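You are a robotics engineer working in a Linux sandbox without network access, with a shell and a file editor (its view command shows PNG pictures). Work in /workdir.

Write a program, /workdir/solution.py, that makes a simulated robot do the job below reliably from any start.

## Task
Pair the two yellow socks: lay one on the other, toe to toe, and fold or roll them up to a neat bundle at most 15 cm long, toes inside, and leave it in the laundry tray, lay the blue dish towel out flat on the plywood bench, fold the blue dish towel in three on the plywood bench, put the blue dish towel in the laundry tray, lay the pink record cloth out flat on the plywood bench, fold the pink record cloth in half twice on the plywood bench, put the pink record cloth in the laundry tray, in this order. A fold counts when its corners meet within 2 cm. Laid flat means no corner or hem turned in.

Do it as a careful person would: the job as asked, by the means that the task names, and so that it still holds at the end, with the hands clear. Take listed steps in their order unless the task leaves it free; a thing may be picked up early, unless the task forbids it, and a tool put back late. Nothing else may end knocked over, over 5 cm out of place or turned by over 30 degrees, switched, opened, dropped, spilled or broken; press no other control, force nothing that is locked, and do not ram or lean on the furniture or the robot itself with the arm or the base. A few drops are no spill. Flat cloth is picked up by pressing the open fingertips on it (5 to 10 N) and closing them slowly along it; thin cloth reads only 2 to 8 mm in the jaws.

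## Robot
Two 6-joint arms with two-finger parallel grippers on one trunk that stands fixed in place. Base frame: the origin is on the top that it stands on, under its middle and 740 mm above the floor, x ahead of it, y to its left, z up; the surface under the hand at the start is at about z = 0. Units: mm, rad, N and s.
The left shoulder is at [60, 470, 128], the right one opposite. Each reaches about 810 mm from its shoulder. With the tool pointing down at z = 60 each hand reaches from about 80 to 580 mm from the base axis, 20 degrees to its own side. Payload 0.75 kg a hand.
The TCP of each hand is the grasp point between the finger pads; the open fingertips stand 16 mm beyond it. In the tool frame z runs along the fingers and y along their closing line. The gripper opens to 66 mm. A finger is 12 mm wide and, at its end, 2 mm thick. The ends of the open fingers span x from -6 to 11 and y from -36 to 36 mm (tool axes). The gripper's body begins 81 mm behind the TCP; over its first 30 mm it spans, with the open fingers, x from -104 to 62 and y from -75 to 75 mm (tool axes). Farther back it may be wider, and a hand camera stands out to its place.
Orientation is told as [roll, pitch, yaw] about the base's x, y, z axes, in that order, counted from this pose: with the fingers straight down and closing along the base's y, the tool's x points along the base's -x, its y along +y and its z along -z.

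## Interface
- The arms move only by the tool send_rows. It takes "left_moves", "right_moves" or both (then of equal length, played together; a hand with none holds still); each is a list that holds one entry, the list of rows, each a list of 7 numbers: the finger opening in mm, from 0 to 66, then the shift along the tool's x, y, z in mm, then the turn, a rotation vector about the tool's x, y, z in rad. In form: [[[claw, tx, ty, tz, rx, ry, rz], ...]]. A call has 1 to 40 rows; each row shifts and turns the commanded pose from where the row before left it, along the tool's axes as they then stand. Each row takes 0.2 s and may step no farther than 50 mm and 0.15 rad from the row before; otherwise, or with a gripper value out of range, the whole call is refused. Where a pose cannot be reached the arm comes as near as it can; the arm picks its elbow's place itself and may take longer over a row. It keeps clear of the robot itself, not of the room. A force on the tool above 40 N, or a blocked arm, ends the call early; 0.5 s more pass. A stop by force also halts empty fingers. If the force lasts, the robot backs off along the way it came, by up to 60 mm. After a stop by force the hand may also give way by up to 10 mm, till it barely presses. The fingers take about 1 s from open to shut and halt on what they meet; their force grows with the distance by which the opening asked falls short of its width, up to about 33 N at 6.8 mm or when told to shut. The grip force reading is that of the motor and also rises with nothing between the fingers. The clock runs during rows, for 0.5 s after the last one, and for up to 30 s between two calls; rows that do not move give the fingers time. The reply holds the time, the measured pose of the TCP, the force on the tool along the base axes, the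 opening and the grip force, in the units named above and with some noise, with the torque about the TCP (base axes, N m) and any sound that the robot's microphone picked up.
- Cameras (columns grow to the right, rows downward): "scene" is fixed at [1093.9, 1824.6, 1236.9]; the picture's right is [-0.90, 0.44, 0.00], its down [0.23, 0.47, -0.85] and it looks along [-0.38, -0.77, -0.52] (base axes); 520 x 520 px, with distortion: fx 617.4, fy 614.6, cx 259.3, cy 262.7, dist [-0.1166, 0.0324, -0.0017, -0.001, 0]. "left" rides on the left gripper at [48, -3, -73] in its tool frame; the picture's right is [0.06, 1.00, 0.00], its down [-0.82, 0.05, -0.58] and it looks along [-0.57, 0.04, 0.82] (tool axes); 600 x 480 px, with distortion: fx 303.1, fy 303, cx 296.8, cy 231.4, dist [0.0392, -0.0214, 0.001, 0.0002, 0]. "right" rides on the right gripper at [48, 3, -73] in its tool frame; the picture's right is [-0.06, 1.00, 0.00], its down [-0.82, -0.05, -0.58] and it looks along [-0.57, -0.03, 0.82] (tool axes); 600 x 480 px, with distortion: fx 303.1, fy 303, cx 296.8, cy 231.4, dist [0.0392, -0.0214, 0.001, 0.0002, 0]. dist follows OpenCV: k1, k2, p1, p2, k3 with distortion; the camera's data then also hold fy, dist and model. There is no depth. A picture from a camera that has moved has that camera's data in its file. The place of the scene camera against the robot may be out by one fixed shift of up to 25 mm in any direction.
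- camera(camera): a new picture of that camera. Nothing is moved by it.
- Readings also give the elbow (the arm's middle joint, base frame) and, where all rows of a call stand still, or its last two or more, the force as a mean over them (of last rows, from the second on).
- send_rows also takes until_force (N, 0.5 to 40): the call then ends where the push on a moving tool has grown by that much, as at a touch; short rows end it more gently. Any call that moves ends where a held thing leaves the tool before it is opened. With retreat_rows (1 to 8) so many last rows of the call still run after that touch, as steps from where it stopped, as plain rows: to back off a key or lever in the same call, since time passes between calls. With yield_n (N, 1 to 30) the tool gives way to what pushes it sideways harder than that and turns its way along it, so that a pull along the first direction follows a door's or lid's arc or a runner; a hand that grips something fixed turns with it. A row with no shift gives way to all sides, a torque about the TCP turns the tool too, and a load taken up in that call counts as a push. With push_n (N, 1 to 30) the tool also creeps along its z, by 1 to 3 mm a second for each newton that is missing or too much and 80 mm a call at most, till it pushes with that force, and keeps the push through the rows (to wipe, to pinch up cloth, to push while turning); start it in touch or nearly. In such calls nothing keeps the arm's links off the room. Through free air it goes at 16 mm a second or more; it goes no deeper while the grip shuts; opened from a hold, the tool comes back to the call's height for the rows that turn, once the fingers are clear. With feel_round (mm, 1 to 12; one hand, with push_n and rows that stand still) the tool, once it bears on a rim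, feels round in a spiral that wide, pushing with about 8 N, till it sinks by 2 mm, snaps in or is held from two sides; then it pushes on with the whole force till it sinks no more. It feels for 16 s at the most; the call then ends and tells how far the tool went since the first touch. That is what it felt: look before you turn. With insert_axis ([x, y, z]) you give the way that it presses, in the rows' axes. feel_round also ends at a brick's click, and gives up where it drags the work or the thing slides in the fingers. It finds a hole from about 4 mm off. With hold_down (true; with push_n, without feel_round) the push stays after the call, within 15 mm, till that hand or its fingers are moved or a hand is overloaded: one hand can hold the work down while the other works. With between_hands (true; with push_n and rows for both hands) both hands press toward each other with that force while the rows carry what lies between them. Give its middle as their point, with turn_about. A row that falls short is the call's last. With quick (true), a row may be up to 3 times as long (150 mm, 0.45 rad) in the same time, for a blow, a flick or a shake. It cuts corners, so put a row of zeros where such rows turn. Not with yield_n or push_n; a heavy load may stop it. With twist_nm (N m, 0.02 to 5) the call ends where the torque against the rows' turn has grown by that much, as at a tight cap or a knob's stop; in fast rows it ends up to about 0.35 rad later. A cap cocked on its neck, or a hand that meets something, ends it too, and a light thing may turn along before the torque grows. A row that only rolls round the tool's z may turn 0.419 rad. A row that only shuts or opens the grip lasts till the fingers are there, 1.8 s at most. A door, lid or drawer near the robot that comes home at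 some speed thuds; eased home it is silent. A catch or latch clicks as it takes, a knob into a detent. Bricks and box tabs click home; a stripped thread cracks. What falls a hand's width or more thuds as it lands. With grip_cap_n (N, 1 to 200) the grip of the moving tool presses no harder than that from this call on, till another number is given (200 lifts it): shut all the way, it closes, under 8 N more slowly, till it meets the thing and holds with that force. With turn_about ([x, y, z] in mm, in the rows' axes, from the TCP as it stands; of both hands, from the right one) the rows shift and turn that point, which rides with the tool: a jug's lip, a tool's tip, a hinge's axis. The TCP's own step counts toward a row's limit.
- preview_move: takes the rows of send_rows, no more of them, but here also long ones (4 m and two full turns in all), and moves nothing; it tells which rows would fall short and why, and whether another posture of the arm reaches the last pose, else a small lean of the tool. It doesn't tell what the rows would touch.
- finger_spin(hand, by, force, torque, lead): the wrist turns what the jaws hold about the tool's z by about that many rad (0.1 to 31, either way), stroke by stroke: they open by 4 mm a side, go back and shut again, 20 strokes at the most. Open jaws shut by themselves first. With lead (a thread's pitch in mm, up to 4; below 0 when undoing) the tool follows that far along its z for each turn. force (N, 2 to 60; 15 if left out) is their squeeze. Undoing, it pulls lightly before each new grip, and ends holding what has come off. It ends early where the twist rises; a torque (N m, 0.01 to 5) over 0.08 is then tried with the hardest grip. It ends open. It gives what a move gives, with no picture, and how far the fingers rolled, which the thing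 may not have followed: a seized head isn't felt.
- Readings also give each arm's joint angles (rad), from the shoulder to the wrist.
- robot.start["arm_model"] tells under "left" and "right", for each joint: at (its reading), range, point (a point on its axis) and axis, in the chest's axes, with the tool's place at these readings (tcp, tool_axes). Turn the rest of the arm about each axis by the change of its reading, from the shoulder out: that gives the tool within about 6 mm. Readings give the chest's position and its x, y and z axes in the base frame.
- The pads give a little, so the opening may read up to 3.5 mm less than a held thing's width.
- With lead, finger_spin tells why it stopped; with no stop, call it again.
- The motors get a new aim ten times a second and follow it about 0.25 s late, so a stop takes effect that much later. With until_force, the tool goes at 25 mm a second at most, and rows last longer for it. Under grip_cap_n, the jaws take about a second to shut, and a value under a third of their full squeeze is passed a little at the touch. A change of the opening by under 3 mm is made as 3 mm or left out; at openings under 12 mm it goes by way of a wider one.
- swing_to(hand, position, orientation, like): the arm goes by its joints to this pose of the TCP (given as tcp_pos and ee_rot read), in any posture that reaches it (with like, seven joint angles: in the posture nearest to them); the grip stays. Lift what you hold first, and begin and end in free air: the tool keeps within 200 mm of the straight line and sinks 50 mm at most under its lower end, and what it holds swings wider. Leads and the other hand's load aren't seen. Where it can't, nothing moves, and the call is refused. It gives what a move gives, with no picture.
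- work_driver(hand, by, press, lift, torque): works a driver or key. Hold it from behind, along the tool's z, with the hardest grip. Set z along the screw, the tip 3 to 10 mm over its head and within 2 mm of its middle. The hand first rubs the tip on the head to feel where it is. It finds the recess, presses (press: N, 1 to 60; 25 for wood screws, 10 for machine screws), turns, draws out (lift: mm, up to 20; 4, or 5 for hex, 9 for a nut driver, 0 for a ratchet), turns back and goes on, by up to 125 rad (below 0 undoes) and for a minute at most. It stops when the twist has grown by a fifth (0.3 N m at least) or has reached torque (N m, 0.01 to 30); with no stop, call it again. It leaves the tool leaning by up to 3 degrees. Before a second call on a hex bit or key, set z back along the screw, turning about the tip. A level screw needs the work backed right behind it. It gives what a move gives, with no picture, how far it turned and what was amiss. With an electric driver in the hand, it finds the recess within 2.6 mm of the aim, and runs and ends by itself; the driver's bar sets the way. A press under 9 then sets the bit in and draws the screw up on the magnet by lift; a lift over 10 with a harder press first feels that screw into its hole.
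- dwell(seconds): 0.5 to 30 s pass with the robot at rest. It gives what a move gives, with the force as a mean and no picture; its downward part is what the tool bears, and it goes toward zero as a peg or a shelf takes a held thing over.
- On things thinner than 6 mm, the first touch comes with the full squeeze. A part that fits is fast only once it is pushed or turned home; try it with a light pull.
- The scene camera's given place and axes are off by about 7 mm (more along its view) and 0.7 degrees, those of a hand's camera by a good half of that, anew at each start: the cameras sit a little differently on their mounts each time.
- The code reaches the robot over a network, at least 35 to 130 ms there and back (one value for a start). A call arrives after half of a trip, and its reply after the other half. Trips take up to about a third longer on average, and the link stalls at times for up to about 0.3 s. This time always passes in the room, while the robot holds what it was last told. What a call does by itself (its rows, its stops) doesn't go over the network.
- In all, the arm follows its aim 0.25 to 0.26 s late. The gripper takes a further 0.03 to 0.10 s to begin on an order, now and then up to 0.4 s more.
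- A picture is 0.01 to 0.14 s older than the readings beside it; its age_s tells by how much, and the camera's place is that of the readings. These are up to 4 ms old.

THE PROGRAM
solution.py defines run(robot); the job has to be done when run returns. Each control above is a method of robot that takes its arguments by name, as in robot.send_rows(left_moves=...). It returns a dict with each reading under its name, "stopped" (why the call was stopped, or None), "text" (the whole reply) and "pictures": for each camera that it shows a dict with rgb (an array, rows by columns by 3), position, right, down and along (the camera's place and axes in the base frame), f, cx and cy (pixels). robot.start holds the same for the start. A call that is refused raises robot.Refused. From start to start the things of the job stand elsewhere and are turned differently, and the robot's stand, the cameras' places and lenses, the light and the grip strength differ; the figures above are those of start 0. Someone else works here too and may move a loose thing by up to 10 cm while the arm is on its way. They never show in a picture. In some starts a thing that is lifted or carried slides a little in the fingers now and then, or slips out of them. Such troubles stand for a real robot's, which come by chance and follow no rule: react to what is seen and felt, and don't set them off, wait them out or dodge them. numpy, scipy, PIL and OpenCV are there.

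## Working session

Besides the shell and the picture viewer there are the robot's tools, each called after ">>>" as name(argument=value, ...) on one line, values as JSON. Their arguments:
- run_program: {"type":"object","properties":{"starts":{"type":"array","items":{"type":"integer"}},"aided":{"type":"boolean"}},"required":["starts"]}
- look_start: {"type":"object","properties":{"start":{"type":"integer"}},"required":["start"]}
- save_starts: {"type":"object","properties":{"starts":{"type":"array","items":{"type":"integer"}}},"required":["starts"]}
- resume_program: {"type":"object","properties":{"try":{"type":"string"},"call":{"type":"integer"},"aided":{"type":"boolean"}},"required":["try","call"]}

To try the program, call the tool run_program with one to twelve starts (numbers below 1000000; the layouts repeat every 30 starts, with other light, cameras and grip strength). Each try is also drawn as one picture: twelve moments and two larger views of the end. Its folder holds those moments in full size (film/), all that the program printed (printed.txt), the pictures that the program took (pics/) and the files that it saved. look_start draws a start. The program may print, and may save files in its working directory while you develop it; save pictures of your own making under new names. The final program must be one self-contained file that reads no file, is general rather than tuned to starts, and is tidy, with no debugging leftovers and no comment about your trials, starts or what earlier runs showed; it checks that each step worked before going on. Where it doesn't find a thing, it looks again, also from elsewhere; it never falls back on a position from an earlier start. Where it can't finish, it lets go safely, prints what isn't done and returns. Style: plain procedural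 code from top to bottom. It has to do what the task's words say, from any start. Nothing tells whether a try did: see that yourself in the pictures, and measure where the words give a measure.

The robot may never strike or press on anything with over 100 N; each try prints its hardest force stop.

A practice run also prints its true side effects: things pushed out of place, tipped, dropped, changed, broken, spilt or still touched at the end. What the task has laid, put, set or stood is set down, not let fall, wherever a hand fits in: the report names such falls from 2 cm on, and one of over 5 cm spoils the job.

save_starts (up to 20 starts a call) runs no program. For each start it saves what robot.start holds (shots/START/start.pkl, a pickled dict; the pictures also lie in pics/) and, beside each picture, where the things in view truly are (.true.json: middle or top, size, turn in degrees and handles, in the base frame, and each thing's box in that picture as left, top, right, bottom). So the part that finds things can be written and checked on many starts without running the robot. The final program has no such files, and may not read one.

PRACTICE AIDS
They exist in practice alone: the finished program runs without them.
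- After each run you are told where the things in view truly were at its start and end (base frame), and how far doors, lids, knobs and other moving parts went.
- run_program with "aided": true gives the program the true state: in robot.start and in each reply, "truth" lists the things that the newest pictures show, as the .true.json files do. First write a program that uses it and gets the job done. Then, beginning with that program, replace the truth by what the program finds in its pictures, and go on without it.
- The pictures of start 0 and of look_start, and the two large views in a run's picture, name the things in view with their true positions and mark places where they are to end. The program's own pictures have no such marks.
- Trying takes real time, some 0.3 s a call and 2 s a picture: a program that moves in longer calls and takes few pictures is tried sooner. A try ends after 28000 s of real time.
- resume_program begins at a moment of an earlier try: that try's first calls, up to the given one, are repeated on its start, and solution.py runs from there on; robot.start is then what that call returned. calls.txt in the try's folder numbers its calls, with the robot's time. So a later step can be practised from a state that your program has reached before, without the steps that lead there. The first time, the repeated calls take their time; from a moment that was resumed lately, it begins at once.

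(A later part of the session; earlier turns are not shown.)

```bash
cd /workdir/dev; cat c_hand.py
```

```text
# ---------------------------------------------------------------- going places and looking

SURVEY = [(0.15, -0.15, 1.45, 0, 1.85, 0.15), (0.2, -0.5, 2.0, 0, 1.2, -0.3), (0.7, 0.1, 1.5, 0, 1.55, 0.6),
          (0.5, 0.1, 0.9, 0, 2.1, -0.8), (0.85, 0.15, 0.65, 0, 2.05, 0), (0.6, 0.35, 0.9, 0, 1.9, 0.9),
          (0.6, 0.12, 0.92, 0.7, 1.87, 0.98)]
FAST, REACH = 480, 715


def other(hand):
    return HANDS[1 - HANDS.index(hand)]


def posture(hand, q):
    """The pose for joint angles of the right arm, mirrored for the left."""
    return pose_of(hand, *forward(hand, np.array(q) * ([-1, 1, 1, -1, 1, -1] if hand == 'left' else 1)))


def rest(hand):
    return pose((270, SIDE[hand] * 440), 260, -SIDE[hand] * 0.3)


def travel(goals, opening=OPEN):
    """Takes empty hands up and over to their poses, another hand out of the way; returns whether they got there."""
    goals = dict(goals)
    for hand in HANDS:
        if hand not in goals and norm(S['aim'][hand][:2] - goals[other(hand)][:2]) < 420:
            goals[hand] = rest(hand)
    for attempt in range(4):
        up = {h: raised(S['aim'][h], 110) for h in goals if S['aim'][h][2] < 100 and norm((S['aim'][h] - goals[h])[:2]) > 60}
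        legs = [{**up, 'speed': 350}] if up else []
        if attempt > 1:
            legs.append({h: rest(h) for h in HANDS})
        if move(*legs, {**goals, 'grip': dict.fromkeys(goals, opening), 'speed': FAST}, {'rows': 1}):
            return True
    log('RES travel failed', goals)  #DEV
    return False


def look(goals):
    travel(goals)
    pics = [snap(h) for h in goals]
    keep('look', pics)  #DEV
    return pics


def survey():
    """Pictures of the whole bench, from poses that differ enough to calibrate on."""
    pics = []
    for q in SURVEY:
        travel({h: posture(h, q) for h in HANDS})
        pics += [snap(h) for h in HANDS]
    return pics


def overview(y=0.0):
    """Pictures of a strip of the bench, 40 cm wide and from front to back."""
    return look({h: pose((370, y + SIDE[h] * 215), 340, -SIDE[h] * np.pi / 2, (0.08, -SIDE[h] * 0.17)) for h in HANDS})


def look_at(xy):
    """A picture of a place from above, by the nearer hand."""
    hand = min(HANDS, key=lambda h: distance(h, xy))
    out = bearing(hand, xy)
    xy = S['shoulder'][hand][:2] + np.clip(distance(hand, xy), 260, 800) * heading(out)
    for lean in np.arange(0, 1.3, 0.05):
        goal = pose(xy - (35 + 320 * np.sin(lean)) * heading(out), 320 * np.cos(lean), out, lean * heading(out))
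        goal[0] = max(goal[0], 170)
        if motor_angles(hand, goal) is not None:
            break
    return look({hand: goal})


def find(colour, pics, height=2.0, most=1):
    """The largest patches of a colour; takes more pictures till they are found and seen all round."""
    for attempt in range(6):
        found = patches(pics, colour, height)[:most]
        if not found or found[0]['area'] < 6000:
            pics = survey()
            continue
        hidden = [(s['line'][~s['seen']], s['centre']) for s in found if (~s['seen']).sum() > 8]
        if not hidden or attempt > 3:
            keep('find', pics)  #DEV
            return found
        points, centre = hidden[0]
        first = points[np.random.default_rng(attempt).integers(len(points))]
        place = points[np.linalg.norm(points - first, axis=1) < 120].mean(0)
        pics = pics + look_at(place + 40 * unit(place - centre))
    raise GiveUp('nothing %s is to be seen' % colour)


def tray_pictures():
    """Pictures of both halves of the tray."""
    centre = in_tray(-50, 0)
    return [look({'left': pose(centre + vec(0, 55 * way), 360, way * np.pi / 2, (0.12, 0))})[0] for way in (1, -1)]


def find_tray(pics):
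    for attempt in range(3):
        tray = fit_tray(pics)
        if tray:
            S['tray'] = tray
            return
        pics = survey()
    raise GiveUp('the laundry tray is not to be seen')


# ---------------------------------------------------------------- where and how to stand on a cloth

# A grip is the place where one fingertip stands on the cloth, and the way from the cloth's edge to that place.
DEPTH, PILE_DEPTH, INSET, PIN, RIM_GAP = 35.0, 52.0, 16.0, 26.0, 24.0


def stance(hand, xy, yaw, lean=(0, 0), facing=0.0):
    """A pose on the bench, in reach, with the closing line level and as nearly square to `yaw` as can be.

    Of the two ways round it takes the one nearer to `facing`, and of `lean` the part that keeps the line level.
    """
    out = bearing(hand, xy)
    xy = S['shoulder'][hand][:2] + np.clip(distance(hand, xy), 150, REACH) * heading(out)
    spare = 18 * heading(out)
    for share in np.linspace(1, 0, 11):
        ahead = out + share * wrap(2 * (yaw - out)) / 2
        way, behind = heading(ahead), out + wrap(ahead + np.pi - out)
        turn = behind if np.cos(ahead - facing) < 0 and abs(behind - out) < 2.6 else ahead
        found = within_reach(hand, pose(xy + spare, 0, turn, way * (way @ lean)), way, 1 - 0.25 * share - way @ lean)
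        if found is not None:
            break
    else:
        found = pose(xy + spare, 0, out)
    return raised(shifted(found, -spare), TRAY_FLOOR * (beyond_rim(xy, S['tray']) < 0))


def lean_for(gap):
    """How far two hands lean toward each other, so that their bodies stay clear at this distance."""
    return float(np.clip(0.18 + (215 - gap) / 190, 0.18, 0.7))


def stances(grips, turns=None):
    """The poses for grips, such that the hands can go on to turn by so much."""
    poses = {}
    for hand, (at, inward) in grips.items():
        span = grips.get(other(hand), grips[hand])[0] - at
        facing = (bearing(hand, at) - SIDE[hand] - turns[hand]) / 2 if turns else S['aim'][hand][3]
        poses[hand] = stance(hand, at, angle_of(inward) + np.pi / 2, lean_for(norm(span)) * unit(span), facing)
    return poses


def clears_rim(grip, opening=OPEN):
    gaps = beyond_rim(grip[0] - np.outer([0, opening], grip[1]), S['tray'])
    return gaps.min() > RIM_GAP or gaps.max() < -RIM_GAP


def off_rim(grip, opening=OPEN):
    """The grip, moved deeper into the cloth where a finger would meet the tray's rim; None if that is no help."""
    deeper = [(grip[0] + more * grip[1], grip[1]) for more in range(0, 50, 4)]
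    return next((g for g in deeper if clears_rim(g, opening)), None)


def effort(hand, grip):
    """How awkward a grip is for a hand: nought in easy reach, infinite out of reach."""
    at, inward = grip
    if distance(hand, at) > REACH or not clears_rim(grip, 56):
        return np.inf
    p = stance(hand, at, angle_of(inward) + np.pi / 2)
    cramped = max(0, 220 - distance(hand, at)) / 30 + max(0, 150 - at[0]) / 15
    return norm(p[4:]) + 5 * abs(heading(p[3]) @ inward) + cramped


def handier(grip):
    return min(HANDS, key=lambda h: (effort(h, grip) + distance(h, grip[0]) / 1000, distance(h, grip[0])))


def moved_to(hand, xy, z, turn=0.0):
    """A hand's present pose, moved to a place and turned as far as its wrist allows."""
    out = bearing(hand, xy)
    return pose(xy, z, out + np.clip(S['aim'][hand][3] + turn - out, -2.7, 2.7))


# ---------------------------------------------------------------- pinching and stroking

def holds(hand):
    return S['grip'][hand] == 0 and S['last'][hand + '_opening'] > 0.4


def press(targets, above, force=7):
    """Sets the fingertips down on their places with a light force; returns False if they met something higher."""
    move({**{h: raised(p, above + S['floor'][h]) for h, p in targets.items()}, 'speed': 300})
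    aims = {h: shifted(p, (p - where(h))[:2] - 3 * heading(bearing(h, p))) for h, p in targets.items()}
    depth = {h: S['floor'][h] - 6 + targets[h][2] for h in targets}
    for attempt in range(6):
        move({**{h: raised(aims[h], depth[h]) for h in targets}, 'speed': 100}, {'rows': 1})
        light = [h for h in targets if S['last'][h + '_contact_force'][2] < force]
        if not light:
            break
        for h in light:
            depth[h] -= 4
    heights = {h: where(h)[2] - p[2] for h, p in targets.items()}
    if max(heights.values()) > 27:
        log('RES high', heights)  #DEV
        return False
    S['floor'].update({h: float(np.clip(z, -10, 8)) for h, z in heights.items()})
    return True


def levelled(hand, p):
    """A pose, tilted along its closing line by what the hand has been found to need for both fingertips to touch."""
    return tilted(p, S['roll'][hand] * across(heading(p[3])))


def sweep_up(targets, ways, opening, top, force):
    """Sets one finger of each hand on its target and sweeps the cloth up against it with the other, along `ways`."""
    starts = {h: shifted(p, -opening / 2 * ways[h]) for h, p in targets.items()}
    above = {h: raised(p, top + 60) for h, p in starts.items()}
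    if not (move({**above, 'grip': dict.fromkeys(targets, opening), 'speed': FAST}) and press(starts, top + 16, force)):
        return False
    info = {h: f"err={(where(h) - starts[h])[:2].round(0)} z={where(h)[2]:.0f} F={S['last'][h + '_contact_force'][2]}" for h in targets}  #DEV
    shut = {h: shifted(S['aim'][h], opening / 2 * ways[h]) for h in targets}
    lifted = {h: raised(p, p[2] + S['floor'][h] + 30) for h, p in targets.items()}
    closed = dict.fromkeys(targets, 0)
    if not move({**shut, 'grip': closed, 'rows': 6}, {'rows': 2}, {**lifted, 'speed': 60}, {'rows': 1}):
        move({'grip': closed}, {**lifted, 'speed': 60})
    log('RES pinch', opening, force, {h: info[h] + f" -> {state(h)} off={(where(h) - targets[h])[:2].round(0)} lean={targets[h][4:]} roll={S['roll'][h]:.3f}" for h in targets})  #DEV
    return True


def pinch(shape, targets, inward, opening, top):
    """Pinches a thing at the targets. A hand that comes up empty tries again: tilted, harder and a little farther in."""
    closing = {h: across(heading(p[3])) for h, p in targets.items()}
    sense = {h: np.sign(closing[h] @ inward[h]) for h in targets}
    empty = list(targets)
    for tilt, inset, force in ((0.0, 0, 7), (0.04, 6, 10), (-0.035, 10, 10)):
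        trials = {}
        for hand in empty:
            p, along = levelled(hand, targets[hand]), heading(targets[hand][3])
            p = shifted(p, inset * along * np.sign(along @ (shape['centre'] - p[:2])))
            trials[hand] = tilted(p, tilt * sense[hand] * closing[hand])
        if not sweep_up(trials, {h: sense[h] * closing[h] for h in empty}, opening, top, force):
            break
        for hand in filter(holds, empty):
            S['roll'][hand] = float(np.clip(S['roll'][hand] + 0.5 * tilt * sense[hand] * (top == 0), -0.05, 0.05))
        empty = [h for h in targets if not holds(h)]
        if not empty:
            return True
    return False


def sight(shape, poses, grips):
    """By hand, how far a close look along the fingers shows a thing's outline from where it was; None if it has moved."""
    pics = look({h: backed(p, 150) for h, p in poses.items()})
    drifts = {pic['hand']: drift(shape, pic, grips[pic['hand']][0]) for pic in pics}
    S['doubted'] = not S['doubted'] and any(d is None for d in drifts.values())
    if S['doubted']: log('RES doubted')  #DEV
    return None if S['doubted'] else {h: vec(0, 0) if d is None else d for h, d in drifts.items()}


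def take(shape, grips, turns, opening=52, top=0, tilt=0.0):
    """Looks closely once more and pinches a thing; returns what the look showed if every hand has it, else None.

    A tilt brings the outer finger down to the bench while the inner one stands on a pile.
    """
    targets = {h: tilted(p, tilt * grips[h][1]) for h, p in stances(grips, turns).items()}
    drifts = sight(shape, {h: raised(p, top) for h, p in targets.items()}, grips)
    if drifts:
        targets = {h: shifted(p, drifts[h]) for h, p in targets.items()}
        if pinch(shape, targets, {h: grips[h][1] for h in grips}, opening, top):
            return drifts
        put_down(grips)
    return None


def tilted(p, by):
    return p + np.r_[0, 0, 0, 0, by]


def stroke(grips, top=0, passes=1):
    """Pins cloth with one finger and opens the other outward over it, which lays a curled hem or corner down."""
    grips = {h: off_rim(grip) for h, grip in grips.items() if off_rim(grip) and distance(h, grip[0]) < REACH}
    pins = {h: levelled(h, p) for h, p in stances(grips).items()}
    probe('before', grips, top)  #DEV
    for ramp in (RNG.choice([0, 0.15, 0.35]), 0)[:passes] if grips else ():
        starts = {h: tilted(p, -(0.03 + ramp) * grips[h][1]) for h, p in pins.items()}
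        if not (travel({h: raised(p, top + 60) for h, p in starts.items()}, 4) and press(starts, top + 22)):
            return
        legs = []
        for share in np.arange(1, 8) / 7:
            half, tilt = (OPEN - 4) / 2 * share, 0.03 + ramp * (1 - share)
            leg = {h: tilted(shifted(S['aim'][h], -half * grips[h][1]), ramp * share * grips[h][1]) for h in pins}
            legs.append({**{h: raised(p, p[2] + half * tilt) for h, p in leg.items()}, 'grip': dict.fromkeys(pins, 4 + 2 * half)})
        move(*legs, {'rows': 1}, {**{h: raised(legs[-1][h], top + 60) for h in pins}, 'speed': 150})
        probe(f'ramp{ramp}', grips, top)  #DEV


# ---------------------------------------------------------------- carrying and letting go

def carry(*legs):
    """Moves with cloth in the hands; returns False as soon as a hand has lost it or cannot go on."""
    hands = [h for h in HANDS if any(h in leg for leg in legs)]
    for attempt in range(4):
        if not all(holds(h) for h in hands):
            break
        if move(*legs):
            return all(holds(h) for h in hands)
        gaps = [sum(norm(leg[h][:3] - S['aim'][h][:3]) for h in hands if h in leg) or np.inf for leg in legs]
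        legs = legs[int(np.argmin(gaps)):]
    log('RES lost', {h: state(h) for h in hands})  #DEV
    return False


def let_go(hands, opening):
    """Opens the fingers and draws them off upward, aslant as far as they are tilted along their closing line."""
    above = {}
    for hand in hands:
        p, closing = S['aim'][hand], across(heading(S['aim'][hand][3]))
        above[hand] = raised(shifted(p, -55 * closing * (closing @ p[4:])), p[2] + 60)
    for attempt in range(3):
        if move({'grip': dict.fromkeys(hands, opening)}, {**above, 'speed': 200}):
            break


def put_down(hands):
    """Lowers whatever the hands still hold where they are, and lets go."""
    low = {h: raised(S['aim'][h], min(S['aim'][h][2], 45)) for h in hands if holds(h)}
    if low:
        move({**low, 'speed': 150})
    let_go(hands, 50)


def set_down(legs, places, opening):
    """Carries cloth along the legs and the last bit down to its places, making up for the sag of the arms, and lets go."""
    if carry(*legs):
        sag = {h: np.r_[(where(h) - S['aim'][h])[:3], 0, 0, 0] for h in places}
        if carry({**{h: raised(p, p[2] + S['floor'][h]) - sag[h] for h, p in places.items()}, 'speed': 100}):
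            log('RES down', {h: (where(h) - p)[:3].round(0) for h, p in places.items()})  #DEV
            let_go(places, opening)
            return True
    put_down(places)
    return False


def hoist(goals):
    """The legs that take held cloth to the poses, rising first; two hands keep their distance while they turn."""
    legs = []
    for share, rise in ((0.1, 0.45), (0.35, 0.85), (0.68, 1), (1, 1)):
        leg = {h: S['aim'][h] + vec(share, share, rise, share, share, share) * (p - S['aim'][h]) for h, p in goals.items()}
        if len(leg) == 2:
            before, span, after = ((poses['left'] - poses['right'])[:2] for poses in (S['aim'], leg, goals))
            short = (1 - share) * norm(before) + share * norm(after) - norm(span)
            leg = {h: shifted(p, SIDE[h] * short / 2 * unit(span)) for h, p in leg.items()}
        legs.append({**leg, 'speed': 330})
    return legs


def hand_gap():
    return norm((S['aim']['left'] - S['aim']['right'])[:2])


def stretch(most):
    """Draws the hands apart till the cloth between them is taut; returns the distance at which it just is."""
    def apart(by):
        return {h: shifted(S['aim'][h], vec(0, SIDE[h] * by / 2)) for h in HANDS}
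    gap = hand_gap()
    # The first bit takes up the friction of the joints, which would pass for the pull of the cloth.
    move({**apart(14), 'speed': 40})
    f0 = [S['last'][h + '_contact_force'][1] for h in HANDS]  #DEV
    move(apart(max(most - gap, 20)), until_force=5)
    log('RES stretch', round(gap), round(hand_gap()), f0, [S['last'][h + '_contact_force'][1] for h in HANDS], [state(h) for h in HANDS], str(S['last']['stopped'])[:30])  #DEV
    return max(gap, hand_gap() - 20)


def spread(places, run, hang, opening=26):
    """Lets held cloth hang, then lays it out by sinking along `run` to the places, and lets go."""
    def stage(share, z):
        return {h: raised(shifted(p, (share - 1) * run), p[2] + z) for h, p in places.items()}
    legs = [{'rows': 2}, stage(0.24, 0.93 * hang), stage(0.57, 0.6 * hang),
            stage(1 - 35 / norm(run), min(48, 0.4 * hang)), stage(1 - 10 / norm(run), 18)]
    return set_down(hoist(stage(0, hang + 35)) + legs, places, opening)


def leaning_back(hand, p, way):
    """A pose with the fingers pointing back against `way` as far as can be, so that a hem let go falls forward."""
    trials = (tilted(p, -lean * way) for lean in np.arange(0.6, 0, -0.05))
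    return next((t for t in trials if motor_angles(hand, raised(t, 40)) is not None and motor_angles(hand, t) is not None), p)


def flip(places, opening=26):
    """Folds the held edge over to the places, along a path on which the cloth hangs without pulling."""
    starts = S['aim']
    half = np.mean([norm((places[h] - starts[h])[:2]) for h in places]) / 2
    legs = [{**{h: raised(starts[h] + share * (p - starts[h]), p[2] + 18 + rise * half) for h, p in places.items()}, 'speed': 170}
            for share, rise in ((0.12, 0.25), (0.36, 0.64), (0.5, 0.7), (0.66, 0.58), (0.95, 0.05))]
    return set_down(legs, places, opening)


# ---------------------------------------------------------------- taking hold of a heap or a pile

def tip_grip(shape, tip):
    body = GRID[shape['mask']]
    inward = unit(body[np.linalg.norm(body - tip, axis=1) < 55].mean(0) - tip)
    return tip + (DEPTH + 3) * inward, inward


def middle_grips(shape):
    """Grips round about the middle of a patch."""
    room = ndimage.distance_transform_edt(shape['mask'])
    middle = GRID[np.unravel_index((room - np.linalg.norm(GRID - shape['centre'], axis=-1) / 20).argmax(), room.shape)]
    return [(middle + 25 * heading(a), heading(a)) for a in np.arange(8) * np.pi / 4]


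def best_tip(shape, hands, shun=()):
    """The hand and the grip for the tip that juts out most, and lies far from the places to shun."""
    far = np.linalg.norm(shape['line'] - shape['centre'], axis=1)
    corners, options = corners_of(shape), [(-8, grip) for grip in middle_grips(shape)]
    for i in np.nonzero(far == ndimage.maximum_filter1d(far, 31, mode='wrap'))[0]:
        grip = tip_grip(shape, shape['line'][i])
        flaw = min([c['flaw'] for c in corners if norm(c['at'] - shape['line'][i]) < 15] + [8])
        options.append((far[i] / 30 - flaw / 4 + min([norm(grip[0] - p) for p in shun], default=0) / 60, off_rim(grip) or grip))
    others = ndimage.binary_dilation(shape['all'] & ~shape['mask'], iterations=7)
    options = [(effort(hand, grip) + 4 * rank - gain + 5 * others[cell_of(grip[0] - 58 * grip[1])], hand, grip)
               for gain, grip in options for rank, hand in enumerate(hands)]
    cost, hand, grip = min(options, key=lambda option: option[0])
    if cost == np.inf:
        raise GiveUp('the %s thing lies out of reach' % shape['colour'])
    return hand, grip


def trail(shape, hand, grip, goal, run, hang):
    """Lifts a thing by one grip and draws it out over the bench, the held tip first."""
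    way = unit(run)
    turn = wrap(angle_of(-way) - angle_of(grip[1]))
    log('RES trail', hand, grip, goal)  #DEV
    if not (take(shape, {hand: grip}, {hand: turn}, 58, top=30) and spread({hand: moved_to(hand, goal, 8, turn)}, run, hang, 30)):
        return False
    behind = goal - 15 * way, -way
    stroke({hand if effort(hand, behind) < 1 else handier(behind): behind}, 10)
    return True


def end_grip(shape, way, depth):
    """A grip in the middle of the end from which `way` leads into a folded thing, and the length behind it."""
    inward, body = axis_of(shape, way), GRID[shape['mask']]
    along = body @ inward
    middle = body[along < along.min() + 2 * depth].mean(0)
    along = along[np.abs(cross(body - middle, inward)) < 12]
    return (middle + (along.min() + depth - middle @ inward) * inward, inward), np.ptp(along) - depth


def put_in_tray(shape, inward, out, side, top=10):
    """Takes a folded thing by the end from which `inward` leads into it and lays it in the tray; returns it anew."""
    find_tray(tray_pictures())
    way, thick = S['tray']['side'], top > 20
    for attempt in range(4):
        grip, behind = end_grip(shape, inward, 48)
        turn = wrap(2 * (angle_of(way) - angle_of(grip[1]))) / 2
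        if abs(inward[0]) > 0.7: turn = wrap(angle_of(-way) - angle_of(grip[1]))  #DEV
        if take(shape, {'left': grip}, {'left': turn}, OPEN, top, 0.1 if thick else 0.03):
            break
        shape = find(shape['colour'], look_at(shape['centre']), shape['height'])[0]
    else:
        return shape
    rim, goal = in_tray(out, -TRAY_SIZE[1] / 2), in_tray(out, side + (behind - DEPTH) / 2)
    place = moved_to('left', goal, TRAY_FLOOR + max(10, top / 2), turn)
    if not thick:
        # A folded cloth is drawn over the rim, since its layers would part if it hung.
        path = (rim - 60 * way, 90), (rim + 35 * way, 90), (goal - 15 * way, 36)
        set_down([{'left': pose(xy, z, place[3]), 'speed': 150} for xy, z in path], {'left': place}, 30)
    elif carry(*hoist({'left': pose(rim + 20 * way, behind + 95, place[3])})):
        spread({'left': place}, goal - rim - 20 * way, behind, 44)
    else:
        put_down(['left'])
    pics = tray_pictures()
    find_tray(pics)
    return find(shape['colour'], pics, shape['height'] + TRAY_FLOOR)[0]


def lies_in_tray(shape):
    return beyond_rim(shape['line'], S['tray']).max() < 6
```

```bash
cd /workdir/dev; cat e_cloth.py
```

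```text
# ---------------------------------------------------------------- laying a cloth out flat

# A fold is its turn against the first fold, the share of the length at which the corners land, and the size it leaves.
TOWEL = dict(name='blue dish towel', colour='blue', width=277.0, length=402.0, lane=10.0, place=(-80, 0),
             folds=[(1, 0.665, (268, 280)), (-1, 0.99, (137, 282))])
RECORD_CLOTH = dict(name='pink record cloth', colour='pink', width=259.0, length=259.0, lane=60.0, place=(85, -52),
                    folds=[(1, 1.0, (130, 264)), (0, 1.01, (130, 134))])
TRAILS = {'right': (vec(190, 140), vec(0.6, -0.8)), 'left': (vec(450, 200), vec(-0.55, -0.83))}
PARKING = vec(295, -435)
NEARLY_FLAT = 0.85


def share_of(cloth, shape):
    return shape['area'] / (cloth['width'] * cloth['length'])


def hem_grips(shape, box):
    """Grips on the hem at which a box begins, as near to its two corners as the cloth lies under the finger."""
    grips = []
    for j in (0, 1):
        along, inward = unit(box[0, 1 - j] - box[0, j]), unit(box[1, j] - box[0, j])
        places = [box[0, j] + inset * along + DEPTH * inward for inset in INSET + np.arange(0, 61, 5)]
        grips.append((next((at for at in places if shape['mask'][cell_of(at - 10 * along)]), places[-1]), inward))
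    return grips


def corner_grips(shape, corner, inward):
    """Two ways to pinch a corner, each with its cost: square to the hem that is to be held, or along its own axis."""
    at = corner['at'] + 23 * corner['inward'] + (26 - 10 * corner['inward'] @ inward) * inward
    return (0.0, (at, inward)), (0.6 * abs(corner['inward'] @ inward) + 0.1, tip_grip(shape, corner['at']))


def holds_on(cloth, shape):
    """The ways to hold a cloth in two places, each with its cost: best are two sound corners of a short hem."""
    width, length, line = cloth['width'], cloth['length'], shape['line']
    options = []
    if share_of(cloth, shape) > NEARLY_FLAT:
        for way in (vec(1, 0), vec(0, 1), vec(0, -1), vec(-1, 0)):
            box = box_of(shape, way)
            dents = sum(min(dent(shape, at), 30) for at in box[0])
            options.append((dents / 6 - 6 + 7 * (sides_of(box)[1].mean() > width + 50), hem_grips(shape, box)))
        return options
    for a, b in permutations([c for c in corners_of(shape) if c['angle'] < 2.15], 2):
        arc = np.roll(line, -a['index'], 0)[:(b['index'] - a['index']) % len(line)]
        span, along = norm(b['at'] - a['at']), unit(b['at'] - a['at'])
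        if len(arc) > len(line) / 2 or span < 175:
            continue
        bulge = cross(arc - a['at'], along)
        lines = (0, width), (1, length), (2.5, np.hypot(width, length))
        cost = min([cost + abs(full - span) / 60 for cost, full in lines if span < full + 14], default=9)
        cost += min(bulge.max(), 120) / 40 + max(-bulge.min() - 20, 0) / 10 + sum(max(c['angle'] - 1.75, 0) / 0.2 for c in (a, b))
        for (more_a, grip_a), (more_b, grip_b) in product(*(corner_grips(shape, c, across(along)) for c in (a, b))):
            options.append((cost + more_a + more_b, [grip_a, grip_b]))
    return options


def best_hold(cloth, shape, shun):
    """The most promising two-handed hold, with the turn that brings the hands abreast; None if none is any good."""
    best, least = None, 7.0
    again = 0, 0.3, 1 if share_of(cloth, shape) > NEARLY_FLAT else 3
    for cost, pair in sorted(holds_on(cloth, shape), key=lambda option: option[0]):
        cost += again[sum(any(norm(at - p) < 70 for p in shun) for at, inward in pair)]
        for left, right in (pair, pair[::-1]):
            span = left[0] - right[0]
            turn = wrap(np.pi / 2 - angle_of(span))
            room = norm(span) - 90 * max(abs(inward @ unit(span)) for at, inward in pair)
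            if cost < least and abs(turn) < 1.85 and room > 140:
                total = cost + 0.4 * abs(turn) + effort('left', left) + effort('right', right)
                if total < least:
                    best, least = ({'left': left, 'right': right}, turn), total
    log('RES hold', round(least, 1), best)  #DEV
    return best


def lay(cloth, shape, grips, turn):
    """Lifts a cloth with both hands, pulls it taut and lays it out, held hem first; returns where it was let go.

    A hem is laid down on its other face: so the crease of the pinch curls it up and does not tuck it under.
    """
    def abreast(x, z):
        # A cloth that is held by its long side goes to the right, where both hands will reach its short hem.
        y = min(cloth['lane'] if gap < width + 10 else -100, tray_edge() - 60 - gap / 2)
        return {h: pose((x, y + SIDE[h] * gap / 2), z, yaws[h], (0, -SIDE[h] * lean_for(gap))) for h in HANDS}

    if not take(shape, grips, dict.fromkeys(grips, turn)):
        return [at for at, inward in grips.values()]
    width, length, gap = cloth['width'], cloth['length'], hand_gap()
    yaws = {h: np.clip(S['aim'][h][3] + turn + SIDE[h], -2.1, 2.1) - SIDE[h] for h in HANDS}
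    inward = {h: turned(grips[h][1], turn) for h in HANDS}
    slack = min((full - 2 * INSET - gap for full in (width, length)), key=abs)
    if abs(slack) < 25:
        gap += max(slack, 0) / 2
    elif carry(*hoist(abreast(270, 300))):
        gap = stretch(np.hypot(width, length) - 60)
    hang = (length if gap < width + 10 else width) - DEPTH
    run = min(hang + (35 if abs(gap + 2 * INSET - width) < 20 else 110), 390)
    way = vec(-1 if (inward['left'] + inward['right'])[0] < -0.5 and gap < length else 1, 0)
    places = {h: leaning_back(h, p, way) for h, p in abreast(155 + run if way[0] > 0 else 200, 7).items()}
    log('RES lay', 'away' if way[0] > 0 else 'toward', round(gap), run, [p[4:] for p in places.values()])  #DEV
    if not spread(places, run * way, hang):
        return []
    inward = {h: vec(-way[0] * abs(v[0]), v[1]) for h, v in inward.items()}
    stroke({h: (p[:2] + PIN * inward[h], inward[h]) for h, p in places.items()}, 0, 2 if abs(slack) < 25 else 1)
    return [p[:2] for p in places.values()]


def flaws_of(cloth, shape, slack):
    """Where a cloth that lies nearly flat falls short of its full outline: by how much, and a grip to stroke from."""
    box = box_of(shape, vec(1, 0))
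    sizes = np.array(sides_of(box))
    full = vec(cloth['length'], cloth['width'])[::1 if sizes[0].mean() > sizes[1].mean() else -1]
    axes = unit((box[1] - box[0]).sum(0)), unit((box[:, 1] - box[:, 0]).sum(0))
    flaws = []
    for u, v in np.ndindex(5, 5):
        inward = vec((u == 0) - (u == 4), (v == 0) - (v == 4))
        if inward.any():
            along, beside = vec(4 - u, u) / 4, vec(4 - v, v) / 4
            at, way = beside @ (along @ box.swapaxes(0, 1)), unit(inward @ axes)
            short = (np.abs(inward) * (np.maximum(full - 8, sizes.max(1) - 4) - [beside @ sizes[0], along @ sizes[1]])).max()
            flaws.append((max(dent(shape, at) + 1, short), at + max(52, 2 * dent(shape, at) + 18) * way, way))
    worst = []
    for size, at, way in sorted(flaws, key=lambda flaw: -flaw[0]):
        if size > 11 + slack and all(norm(at - grip[0]) > 100 for _, grip in worst):
            worst.append((size, (at, way)))
    log('RES flat?', sizes.round(0).tolist(), round(max(f[0] for f in flaws), 1), [g[1][0].round(0).tolist() for g in worst])  #DEV
    return worst


def flatten(cloth, shape):
    """Lifts, lays and strokes a cloth again and again, till it lies flat with its length away from the robot.

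    Returns it, and whether the hem that was held last is the near one (1) or the far one (-1).
    """
    shun, widest, in_vain, slack, stroked = [], 0.0, 0, 0.0, False
    for attempt in range(32):
        share = share_of(cloth, shape)
        note(f"flatten {attempt} share {share:.2f}", cloth['colour'])  #DEV
        if share > NEARLY_FLAT:
            box, flaws = box_of(shape, vec(1, 0)), flaws_of(cloth, shape, slack)
            handy = (sides_of(box)[0].mean() > cloth['length'] - 50 and unit(box[1, 0] - box[0, 0])[0] > 0.92
                     and abs(shape['centre'][1] - cloth['lane']) < 70 and 125 < box[..., 0].min() and box[..., 0].max() < 630)
            if handy and not flaws:
                return shape, -1 if shun and shun[0][0] > shape['centre'][0] else 1
            if handy and flaws[0][0] < 45 and not stroked:
                for size, grip in flaws[:4]:
                    stroke({handier(grip): grip})
                shape, stroked = find(cloth['colour'], overview(shape['centre'][1]))[0], True
                slack += 1
                continue
        in_vain, widest = (0 if share > min(widest + 0.04, NEARLY_FLAT) else in_vain + 1), max(widest, share)
        hold = best_hold(cloth, shape, shun) if in_vain < 3 and share > 0.38 else None
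        if hold:
            shun = lay(cloth, shape, *hold)
        else:
            hand, grip = best_tip(shape, ('right', 'left'), shun)
            start, way = TRAILS[hand]
            hang = np.hypot(cloth['width'], cloth['length']) - DEPTH - 20
            run = way * min(hang + 110, 540 if hand == 'right' else 420)
            shun, widest = [start + run if trail(shape, hand, grip, start + run, run, hang) else grip[0]], 0.0
        shape, stroked = find(cloth['colour'], overview(cloth['lane'] - 30 if hold else -110))[0], False
    raise GiveUp('the %s does not lie flat' % cloth['name'])


# ---------------------------------------------------------------- folding a cloth and putting it away

def end_holds(shape, box, end, depth):
    """By hand, a grip at one end of a box: both hands at the corners of a wide end, else the left in its middle."""
    box = box if end == 0 else box[::-1]
    if sides_of(box)[1].mean() > 200:
        return dict(zip(HANDS, sorted(hem_grips(shape, box), key=lambda grip: -grip[0][1])))
    inward = unit((box[1] - box[0]).sum(0))
    return {'left': (box[0].mean(0) + depth * inward, inward)}


def fold(shape, way, share):
    """Folds one end of a cloth along `way`, so that its corners land at that share of its length; returns it anew.

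    Each hand first sights the other end itself, so that the errors of its arm drop out.
    """
    depth, opening, tilt = (DEPTH, 52, 0.0) if way[0] else (PILE_DEPTH, OPEN, 0.035)
    for attempt in range(4):
        box = box_of(shape, way)
        grips, ends = (end_holds(shape, box, end, depth) for end in (0, 1))
        sides = (box[1] - box[0])[np.argsort(-box[0, :, 1])]
        spans = dict(zip(HANDS, sides)) if len(grips) == 2 else {'left': sides.mean(0)}
        there = sight(boxed(shape, box), stances(ends, dict.fromkeys(ends, 0.0)), ends)
        here = there and take(boxed(shape, box), grips, dict.fromkeys(grips, 0.0), opening, 0, tilt)
        note(f"fold {way} {box.reshape(4, 2).round(0).tolist()} here {here} there {there}", shape['colour'])  #DEV
        if here:
            places = {h: raised(shifted(S['aim'][h], share * (spans[h] + there[h] - here[h]) - 2 * depth * grips[h][1]), 10)
                      for h in grips}
            if flip({h: leaning_back(h, p, grips[h][1]) for h, p in places.items()}):
                stroke({h: (p[:2] - PIN * grips[h][1], -grips[h][1]) for h, p in places.items()}, 0, 2)
            return find(shape['colour'], overview(shape['centre'][1]), 5.0)[0]
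        shape = find(shape['colour'], overview(shape['centre'][1]), shape['height'])[0]
    return shape


def has_size(shape, size):
    """Whether a folded cloth has the size and the square outline that it has when its corners meet."""
    miss = size_of(shape) - np.sort(size)
    judge(f"size {size_of(shape)} fill {shape['area'] / size_of(shape).prod():.2f}", shape)  #DEV
    return -24 < miss.min() and miss.max() < 28 and shape['area'] > 0.8 * size_of(shape).prod()


def fold_away(cloth, pics):
    """Lays a cloth out flat, folds it and puts it in the tray; begins anew where a step comes out badly."""
    shape = find(cloth['colour'], pics, 8.0)[0]
    for attempt in range(4):
        shape, held = flatten(cloth, shape)
        if cloth is TOWEL: k = RNG.choice([1, -1]); held *= k; log('RES order', k)  #DEV
        for sense, share, size in cloth['folds']:
            shape = fold(shape, vec(held * sense, 0) if sense else vec(0, -1), share)
            if not has_size(shape, size):
                break
        else:
            shape = put_in_tray(shape, vec(0, -1), *cloth['place'])
            if has_size(shape, size) and lies_in_tray(shape):
                return
    raise GiveUp('the %s does not stay folded' % cloth['name'])


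def park(cloth, pics):
    """Moves a heap to the far right, out of the way of the other things."""
    for attempt in range(4):
        shape = find(cloth['colour'], pics, 12.0)[0]
        if shape['line'][:, 1].max() < -285:
            break
        grip = min(middle_grips(shape), key=lambda g: effort('right', g) + abs(g[1][0]))
        if take(shape, {'right': grip}, {'right': 0.0}, 60, top=50):
            place = moved_to('right', PARKING, 30)
            set_down(hoist({'right': raised(place, 230)}) + [{'right': raised(place, 50)}], {'right': place}, 60)
        pics = look_at(PARKING) + look_at(shape['centre'])
```

```bash
cd /workdir/dev; cat f_sock.py g_run.py
```

```text
# ---------------------------------------------------------------- the socks

SOCK_DEPTH, PAIR_DEPTH, SOCK_HEIGHT = 40.0, 46.0, 5.0
NEAR_LANE, FAR_LANE = 175.0, 390.0


def find_socks(pics):
    """The socks, told apart even where they just touch; one patch only where they overlap."""
    found = find('yellow', pics, SOCK_HEIGHT, 2)
    if sum(s['area'] for s in found) < 30000 and len(found) == 1:
        found = find('yellow', survey(), SOCK_HEIGHT, 2)
    whole = found[0]
    room = ndimage.distance_transform_edt(whole['mask']) * CELL
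    for waist in range(6, 34, 3) if len(found) == 1 and whole['area'] > 33000 else ():
        labels, count = ndimage.label(room > waist)
        cores = 1 + np.argsort(-np.bincount(labels.ravel())[1:])[:2]
        if count > 1 and (labels == cores[1]).sum() > 30:
            first, second = (ndimage.distance_transform_edt(labels != k) for k in cores)
            return [{**whole, **shape_of(whole['mask'] & part, whole['known'])} for part in (first <= second, first > second)]
    return found


def ends_of(shape):
    """By hand, the end of a long thing on its side and the way from there into the thing; None for a heap."""
    line, body = shape['line'], GRID[shape['mask']]
    tips = [shape['centre']]
    for turn in range(3):
        tips.append(line[np.linalg.norm(line - tips[-1], axis=1).argmax()])
    if norm(tips[-1] - tips[-2]) < 260:
        return None
    ends = []
    for tip in sorted(tips[-2:], key=lambda p: -p[1]):
        near = body[np.linalg.norm(body - tip, axis=1) < 140]
        inward = unit(near.mean(0) - tip)
        for turn in range(3):
            along = near @ inward - (near @ inward).min()
            first, second = (near[np.abs(along - depth) < 18].mean(0) for depth in (36, 80))
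            inward = unit(second - first)
        ends.append((first - (first @ inward - (near @ inward).min()) * inward, inward))
    return dict(zip(HANDS, ends))


def deep_in(end, depth):
    return end[0] + depth * end[1], end[1]


def bend_of(shape):
    """The middle of a flat sock at its heel, and the way in which the heel juts out."""
    ends = ends_of(shape)
    normal = across(unit(ends['left'][0] - ends['right'][0]))
    off = (shape['line'] - ends['left'][0]) @ normal
    heel = np.abs(off).argmax()
    bulge = normal * np.sign(off[heel])
    return shape['line'][off * np.sign(off[heel]) > abs(off[heel]) - 6].mean(0) - 40 * bulge, bulge


def lies_across(sock):
    """Whether a sock lies stretched out from left to right."""
    ends = ends_of(sock)
    return bool(ends) and ends['left'][0][1] - ends['right'][0][1] > 265 and 18000 < sock['area'] < 34000


def is_flat(sock, slack=0.0):
    """Whether a sock lies stretched out from left to right, with no twist in it."""
    if not lies_across(sock) or sock['area'] < 23500 - 500 * slack:
        return False
    room = ndimage.distance_transform_edt(sock['mask']) * CELL
    labels = ndimage.label(room > 25 - slack)[0]
    cores = [set(labels[np.linalg.norm(GRID - deep_in(end, 55)[0], axis=-1) < 25]) - {0} for end in ends_of(sock).values()]
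    return bool(cores[0] & cores[1])


def ribbing(pic, end):
    """How clearly a picture shows lengthwise ribs, about 8 mm apart, near the end of a sock."""
    steps = np.arange(-32, 32) * 0.8
    along, over = np.meshgrid(*[np.fft.fftfreq(64, 0.8)] * 2, indexing='ij')
    ribs = (np.abs(np.hypot(along, over) - 0.125) < 0.03) & (np.abs(along) < 0.7 * np.abs(over))
    peaks = []
    for depth in (18, 32):
        flat = end[0] + (depth + steps[:, None, None]) * end[1] + steps[None, :, None] * across(end[1])
        u, v = project(pic, np.dstack([flat, np.full((64, 64), SOCK_HEIGHT)]))
        rgb = cv2.remap(pic['rgb'].astype(np.float32), u, v, cv2.INTER_LINEAR) + 2
        grey = np.log(rgb[..., :2].sum(-1))
        inside = ndimage.binary_erosion(likeness(cv2.GaussianBlur(rgb, (0, 0), 2), pic['hand'], 'yellow') > 0, iterations=3)
        fine = np.clip(grey - cv2.GaussianBlur(grey, (0, 0), 3), -0.05, 0.05) * inside
        peaks.append(np.abs(np.fft.fft2(fine * np.outer(np.hanning(64), np.hanning(64))))[ribs].max())
    return max(peaks)


def toe_hand(sock):
    """The hand on whose side the toe lies: the other end shows the ribs of the cuff."""
    ends = ends_of(sock)
    views = stances({h: deep_in(end, 25) for h, end in ends.items()}, dict.fromkeys(HANDS, 0.0))
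    ribs = {pic['hand']: ribbing(pic, ends[pic['hand']]) for pic in look({h: backed(p, 150) for h, p in views.items()})}
    t = min(D['truth']['yellow sock'], key=lambda t: norm(xy(t['centre']) - sock['centre']))  #DEV
    log('RES ribs', {h: round(float(v), 1) for h, v in ribs.items()}, 'true toe', min(HANDS, key=lambda h: norm(ends[h][0] - xy(t['own_corners'][0]))))  #DEV
    return min(ribs, key=ribs.get)


def cuff_of(sock):
    """The end of a sock that shows the ribs of the cuff, however it lies; None if none does."""
    if ends_of(sock):
        return ends_of(sock)[other(toe_hand(sock))]
    pic, line = look_at(sock['centre'])[0], sock['line']
    ends = np.array([(line[i], across(unit(line[(i + 8) % len(line)] - line[i - 8]))) for i in range(0, len(line), 5)])
    ribs = ndimage.uniform_filter1d([ribbing(pic, end) for end in ends], 5, mode='wrap')
    at, inward = ndimage.uniform_filter1d(ends, 5, axis=0, mode='wrap')[ribs.argmax()]
    log('RES cuff', at, inward, ribs.max().round(1), np.median(ribs).round(1))  #DEV
    return (at, unit(inward)) if ribs.max() > 8.5 else None


def move_sock(sock, goals, bulge, z):
    """Lifts a sock by both ends and lays them on the goals, turning it over if its heel should jut the other way."""
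    ends = ends_of(sock)
    over = np.pi * np.sign(bulge[0]) * (bend_of(sock)[1] @ bulge < 0)
    turns = {h: wrap(angle_of(goals[h][1]) - angle_of(ends[h][1])) - SIDE[h] * over for h in HANDS}
    grips = {h: off_rim(deep_in(ends[h], SOCK_DEPTH), 58) for h in HANDS}
    if None in grips.values():
        trail_sock(sock, FAR_LANE, 'left')
        return False
    if not take(sock, grips, turns, 58, top=15):
        return False
    depths = {h: norm(grips[h][0] - ends[h][0]) for h in HANDS}
    places = {h: moved_to(h, deep_in(goals[h], depths[h])[0], z, turns[h]) for h in HANDS}

    def stage(off, height):
        return {h: raised(shifted(p, off * bulge), z + height) for h, p in places.items()}
    legs = [{**stage(off, height), 'speed': 150} for off, height in ((85, 100), (50, 55), (8, 16))]
    if not set_down(hoist(stage(100, 140)) + [{'rows': 2}] + legs, places, 34):
        return False
    stroke({h: deep_in(goals[h], depths[h] + 15) for h in HANDS}, z)
    return True


def trail_sock(sock, lane, side, shun=None):
    """Draws a sock out along a lane toward a hand's side: by its cuff, or by a tip away from the places to shun."""
    cuff = cuff_of(sock) if shun is None else None
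    grip = cuff and off_rim(deep_in(cuff, SOCK_DEPTH))
    if not grip or min(effort(h, grip) for h in HANDS) == np.inf:
        grip = best_tip(sock, HANDS, shun or ())[1]
    hand = 'left' if effort('left', grip) < 2 else handier(grip)
    goal = vec(lane, SIDE[side] * (min(215, tray_edge() - 40) if hand == side else 145))
    trail(sock, hand, grip, goal, vec(0, 385 * SIDE[side]), 315)
    return goal


def gap_between(a, b):
    """How far each cell of the second patch lies from the first."""
    return ndimage.distance_transform_edt(~a['mask'])[b['mask']] * CELL


def stack_socks(pics):
    """Lays one sock flat in the middle of the bench and the other on it, toe to toe; returns the pair and its toe side."""
    toe, last, slack = None, vec(0, 0), 0.0
    for attempt in range(24):
        socks = sorted(find_socks(pics), key=lambda s: (is_flat(s, slack) and s['centre'][0] > NEAR_LANE + 60, s['centre'][0]))
        base, second = socks[-1], socks[0]
        shun = [last] if attempt % 4 == 3 else None
        note(f"socks {[(int(s['area']), is_flat(s, slack), s['centre'].round(0).tolist()) for s in socks]} toe {toe}", 'sock')  #DEV
        if len(socks) == 1:
            lane = FAR_LANE if base['line'][:, 0].min() < NEAR_LANE + 30 else NEAR_LANE
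            toe, last = None, trail_sock(base, lane, 'left', [last])
        elif not is_flat(base, slack):
            toe, last, slack = None, trail_sock(base, FAR_LANE, 'left', shun), slack + 2
        else:
            toe = toe or toe_hand(base)
            ends, (bend, bulge) = ends_of(base), bend_of(base)
            middle = (ends['left'][0] + ends['right'][0]) / 2
            turn = wrap(np.pi / 2 - angle_of(ends['left'][0] - ends['right'][0]))
            goal = vec(FAR_LANE - 40 * np.sign(bulge[0]), min(40 * SIDE[toe], tray_edge() - 225))
            if norm(goal - middle) + 100 * abs(turn) > (60 if gap_between(base, second).min() > 30 else 25):
                goals = {h: (goal + turned(at - middle, turn), turned(inward, turn)) for h, (at, inward) in ends.items()}
                toe = toe if move_sock(base, goals, turned(bulge, turn), 8) else None
            elif not lies_across(second) or toe_hand(second) != toe:
                last = trail_sock(second, NEAR_LANE, other(toe), shun)
            elif move_sock(second, ends, bulge, 12):
                pair = find('yellow', overview(), 8.0)[0]
                note(f"paired {pair['area']} {base['area']} {(gap_between(base, pair) > 22).sum() * 4}", 'sock')  #DEV
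                if lies_on(pair, base):
                    return pair, toe
                toe = None
        pics = overview(60)
    raise GiveUp('the socks do not lie on each other')


def lies_on(pair, base):
    """Whether two socks together cover little more than the lower one did."""
    return ends_of(pair) is not None and (gap_between(base, pair) > 22).sum() * CELL ** 2 < 600


def fold_socks(pair, toe):
    """Folds the feet onto the legs and the cuffs over the feet; returns the bundle, or what came of it."""
    for attempt in range(4):
        ends = ends_of(pair)
        if not ends:
            break
        grip, cuff = deep_in(ends[toe], PAIR_DEPTH), ends[other(toe)][0]
        leg = unit(cuff - bend_of(pair)[0])
        turn = wrap(angle_of(leg) - angle_of(grip[1]))
        if take(pair, {toe: grip}, {toe: turn}, 64, 15, 0.07):
            flip({toe: moved_to(toe, cuff - (PAIR_DEPTH + 40) * leg, 20, turn)}, 40)
        pair = find('yellow', overview(), 14.0)[0]
        note(f"foot folded {size_of(pair)}", 'sock')  #DEV
    for attempt in range(4):
        width, length = size_of(pair)
        if not (width < 125 and 175 < length < 255):
            break
        grip, behind = end_grip(pair, -leg, PAIR_DEPTH)
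        hand = other(toe)
        if take(pair, {hand: grip}, {hand: 0.0}, 64, 25, 0.07):
            goal = grip[0] + (behind - PAIR_DEPTH + 18) * grip[1]
            if flip({hand: moved_to(hand, goal, 28)}, 40):
                stroke({hand: (goal - 18 * grip[1], -grip[1])}, 30)
        pair = find('yellow', overview(), 22.0)[0]
        note(f"bundle {size_of(pair)}", 'sock')  #DEV
    return pair


def is_bundle(shape):
    width, length = size_of(shape)
    return length < 150 and width < 125


def pair_socks(pics):
    """Makes a bundle of the socks and puts it in the tray; begins anew where a step comes out badly."""
    for attempt in range(4):
        pair, toe = stack_socks(pics)
        bundle = fold_socks(pair, toe)
        if is_bundle(bundle):
            inward = vec(0, -SIDE[toe])
            if TUNE['side']: inward = vec(1, 0)  #DEV
            bundle = put_in_tray(bundle, inward, 85, 88, top=45)
            note(f"in tray {size_of(bundle)} {beyond_rim(bundle['line'], S['tray']).max():.0f}", 'sock')  #DEV
            if is_bundle(bundle) and lies_in_tray(bundle):
                return
        pics = survey()
    raise GiveUp('the socks do not stay in a bundle')


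# ---------------------------------------------------------------- the job

def run(robot):
    to_do = ['the socks, paired, in the tray', 'the dish towel, folded, in the tray', 'the record cloth, folded, in the tray']
    begin(robot)
    try:
        pics = survey()
        calibrate(pics)
        learn_bench(pics)
        find_tray(pics)
        heap = find(TOWEL['colour'], pics, 12.0)[0]['centre']
        park(RECORD_CLOTH, pics)
        pair_socks(overview(60))
        to_do.pop(0)
        for cloth, place in ((TOWEL, heap), (RECORD_CLOTH, PARKING)):
            fold_away(cloth, look_at(place))
            to_do.pop(0)
    except (GiveUp, robot.Refused) as reason:
        print('Stopped: %s. Not done: %s.' % (reason, '; '.join(to_do)))
        put_down(HANDS)
    move({h: raised(S['aim'][h], 260) for h in HANDS}, {h: rest(h) for h in HANDS})
```

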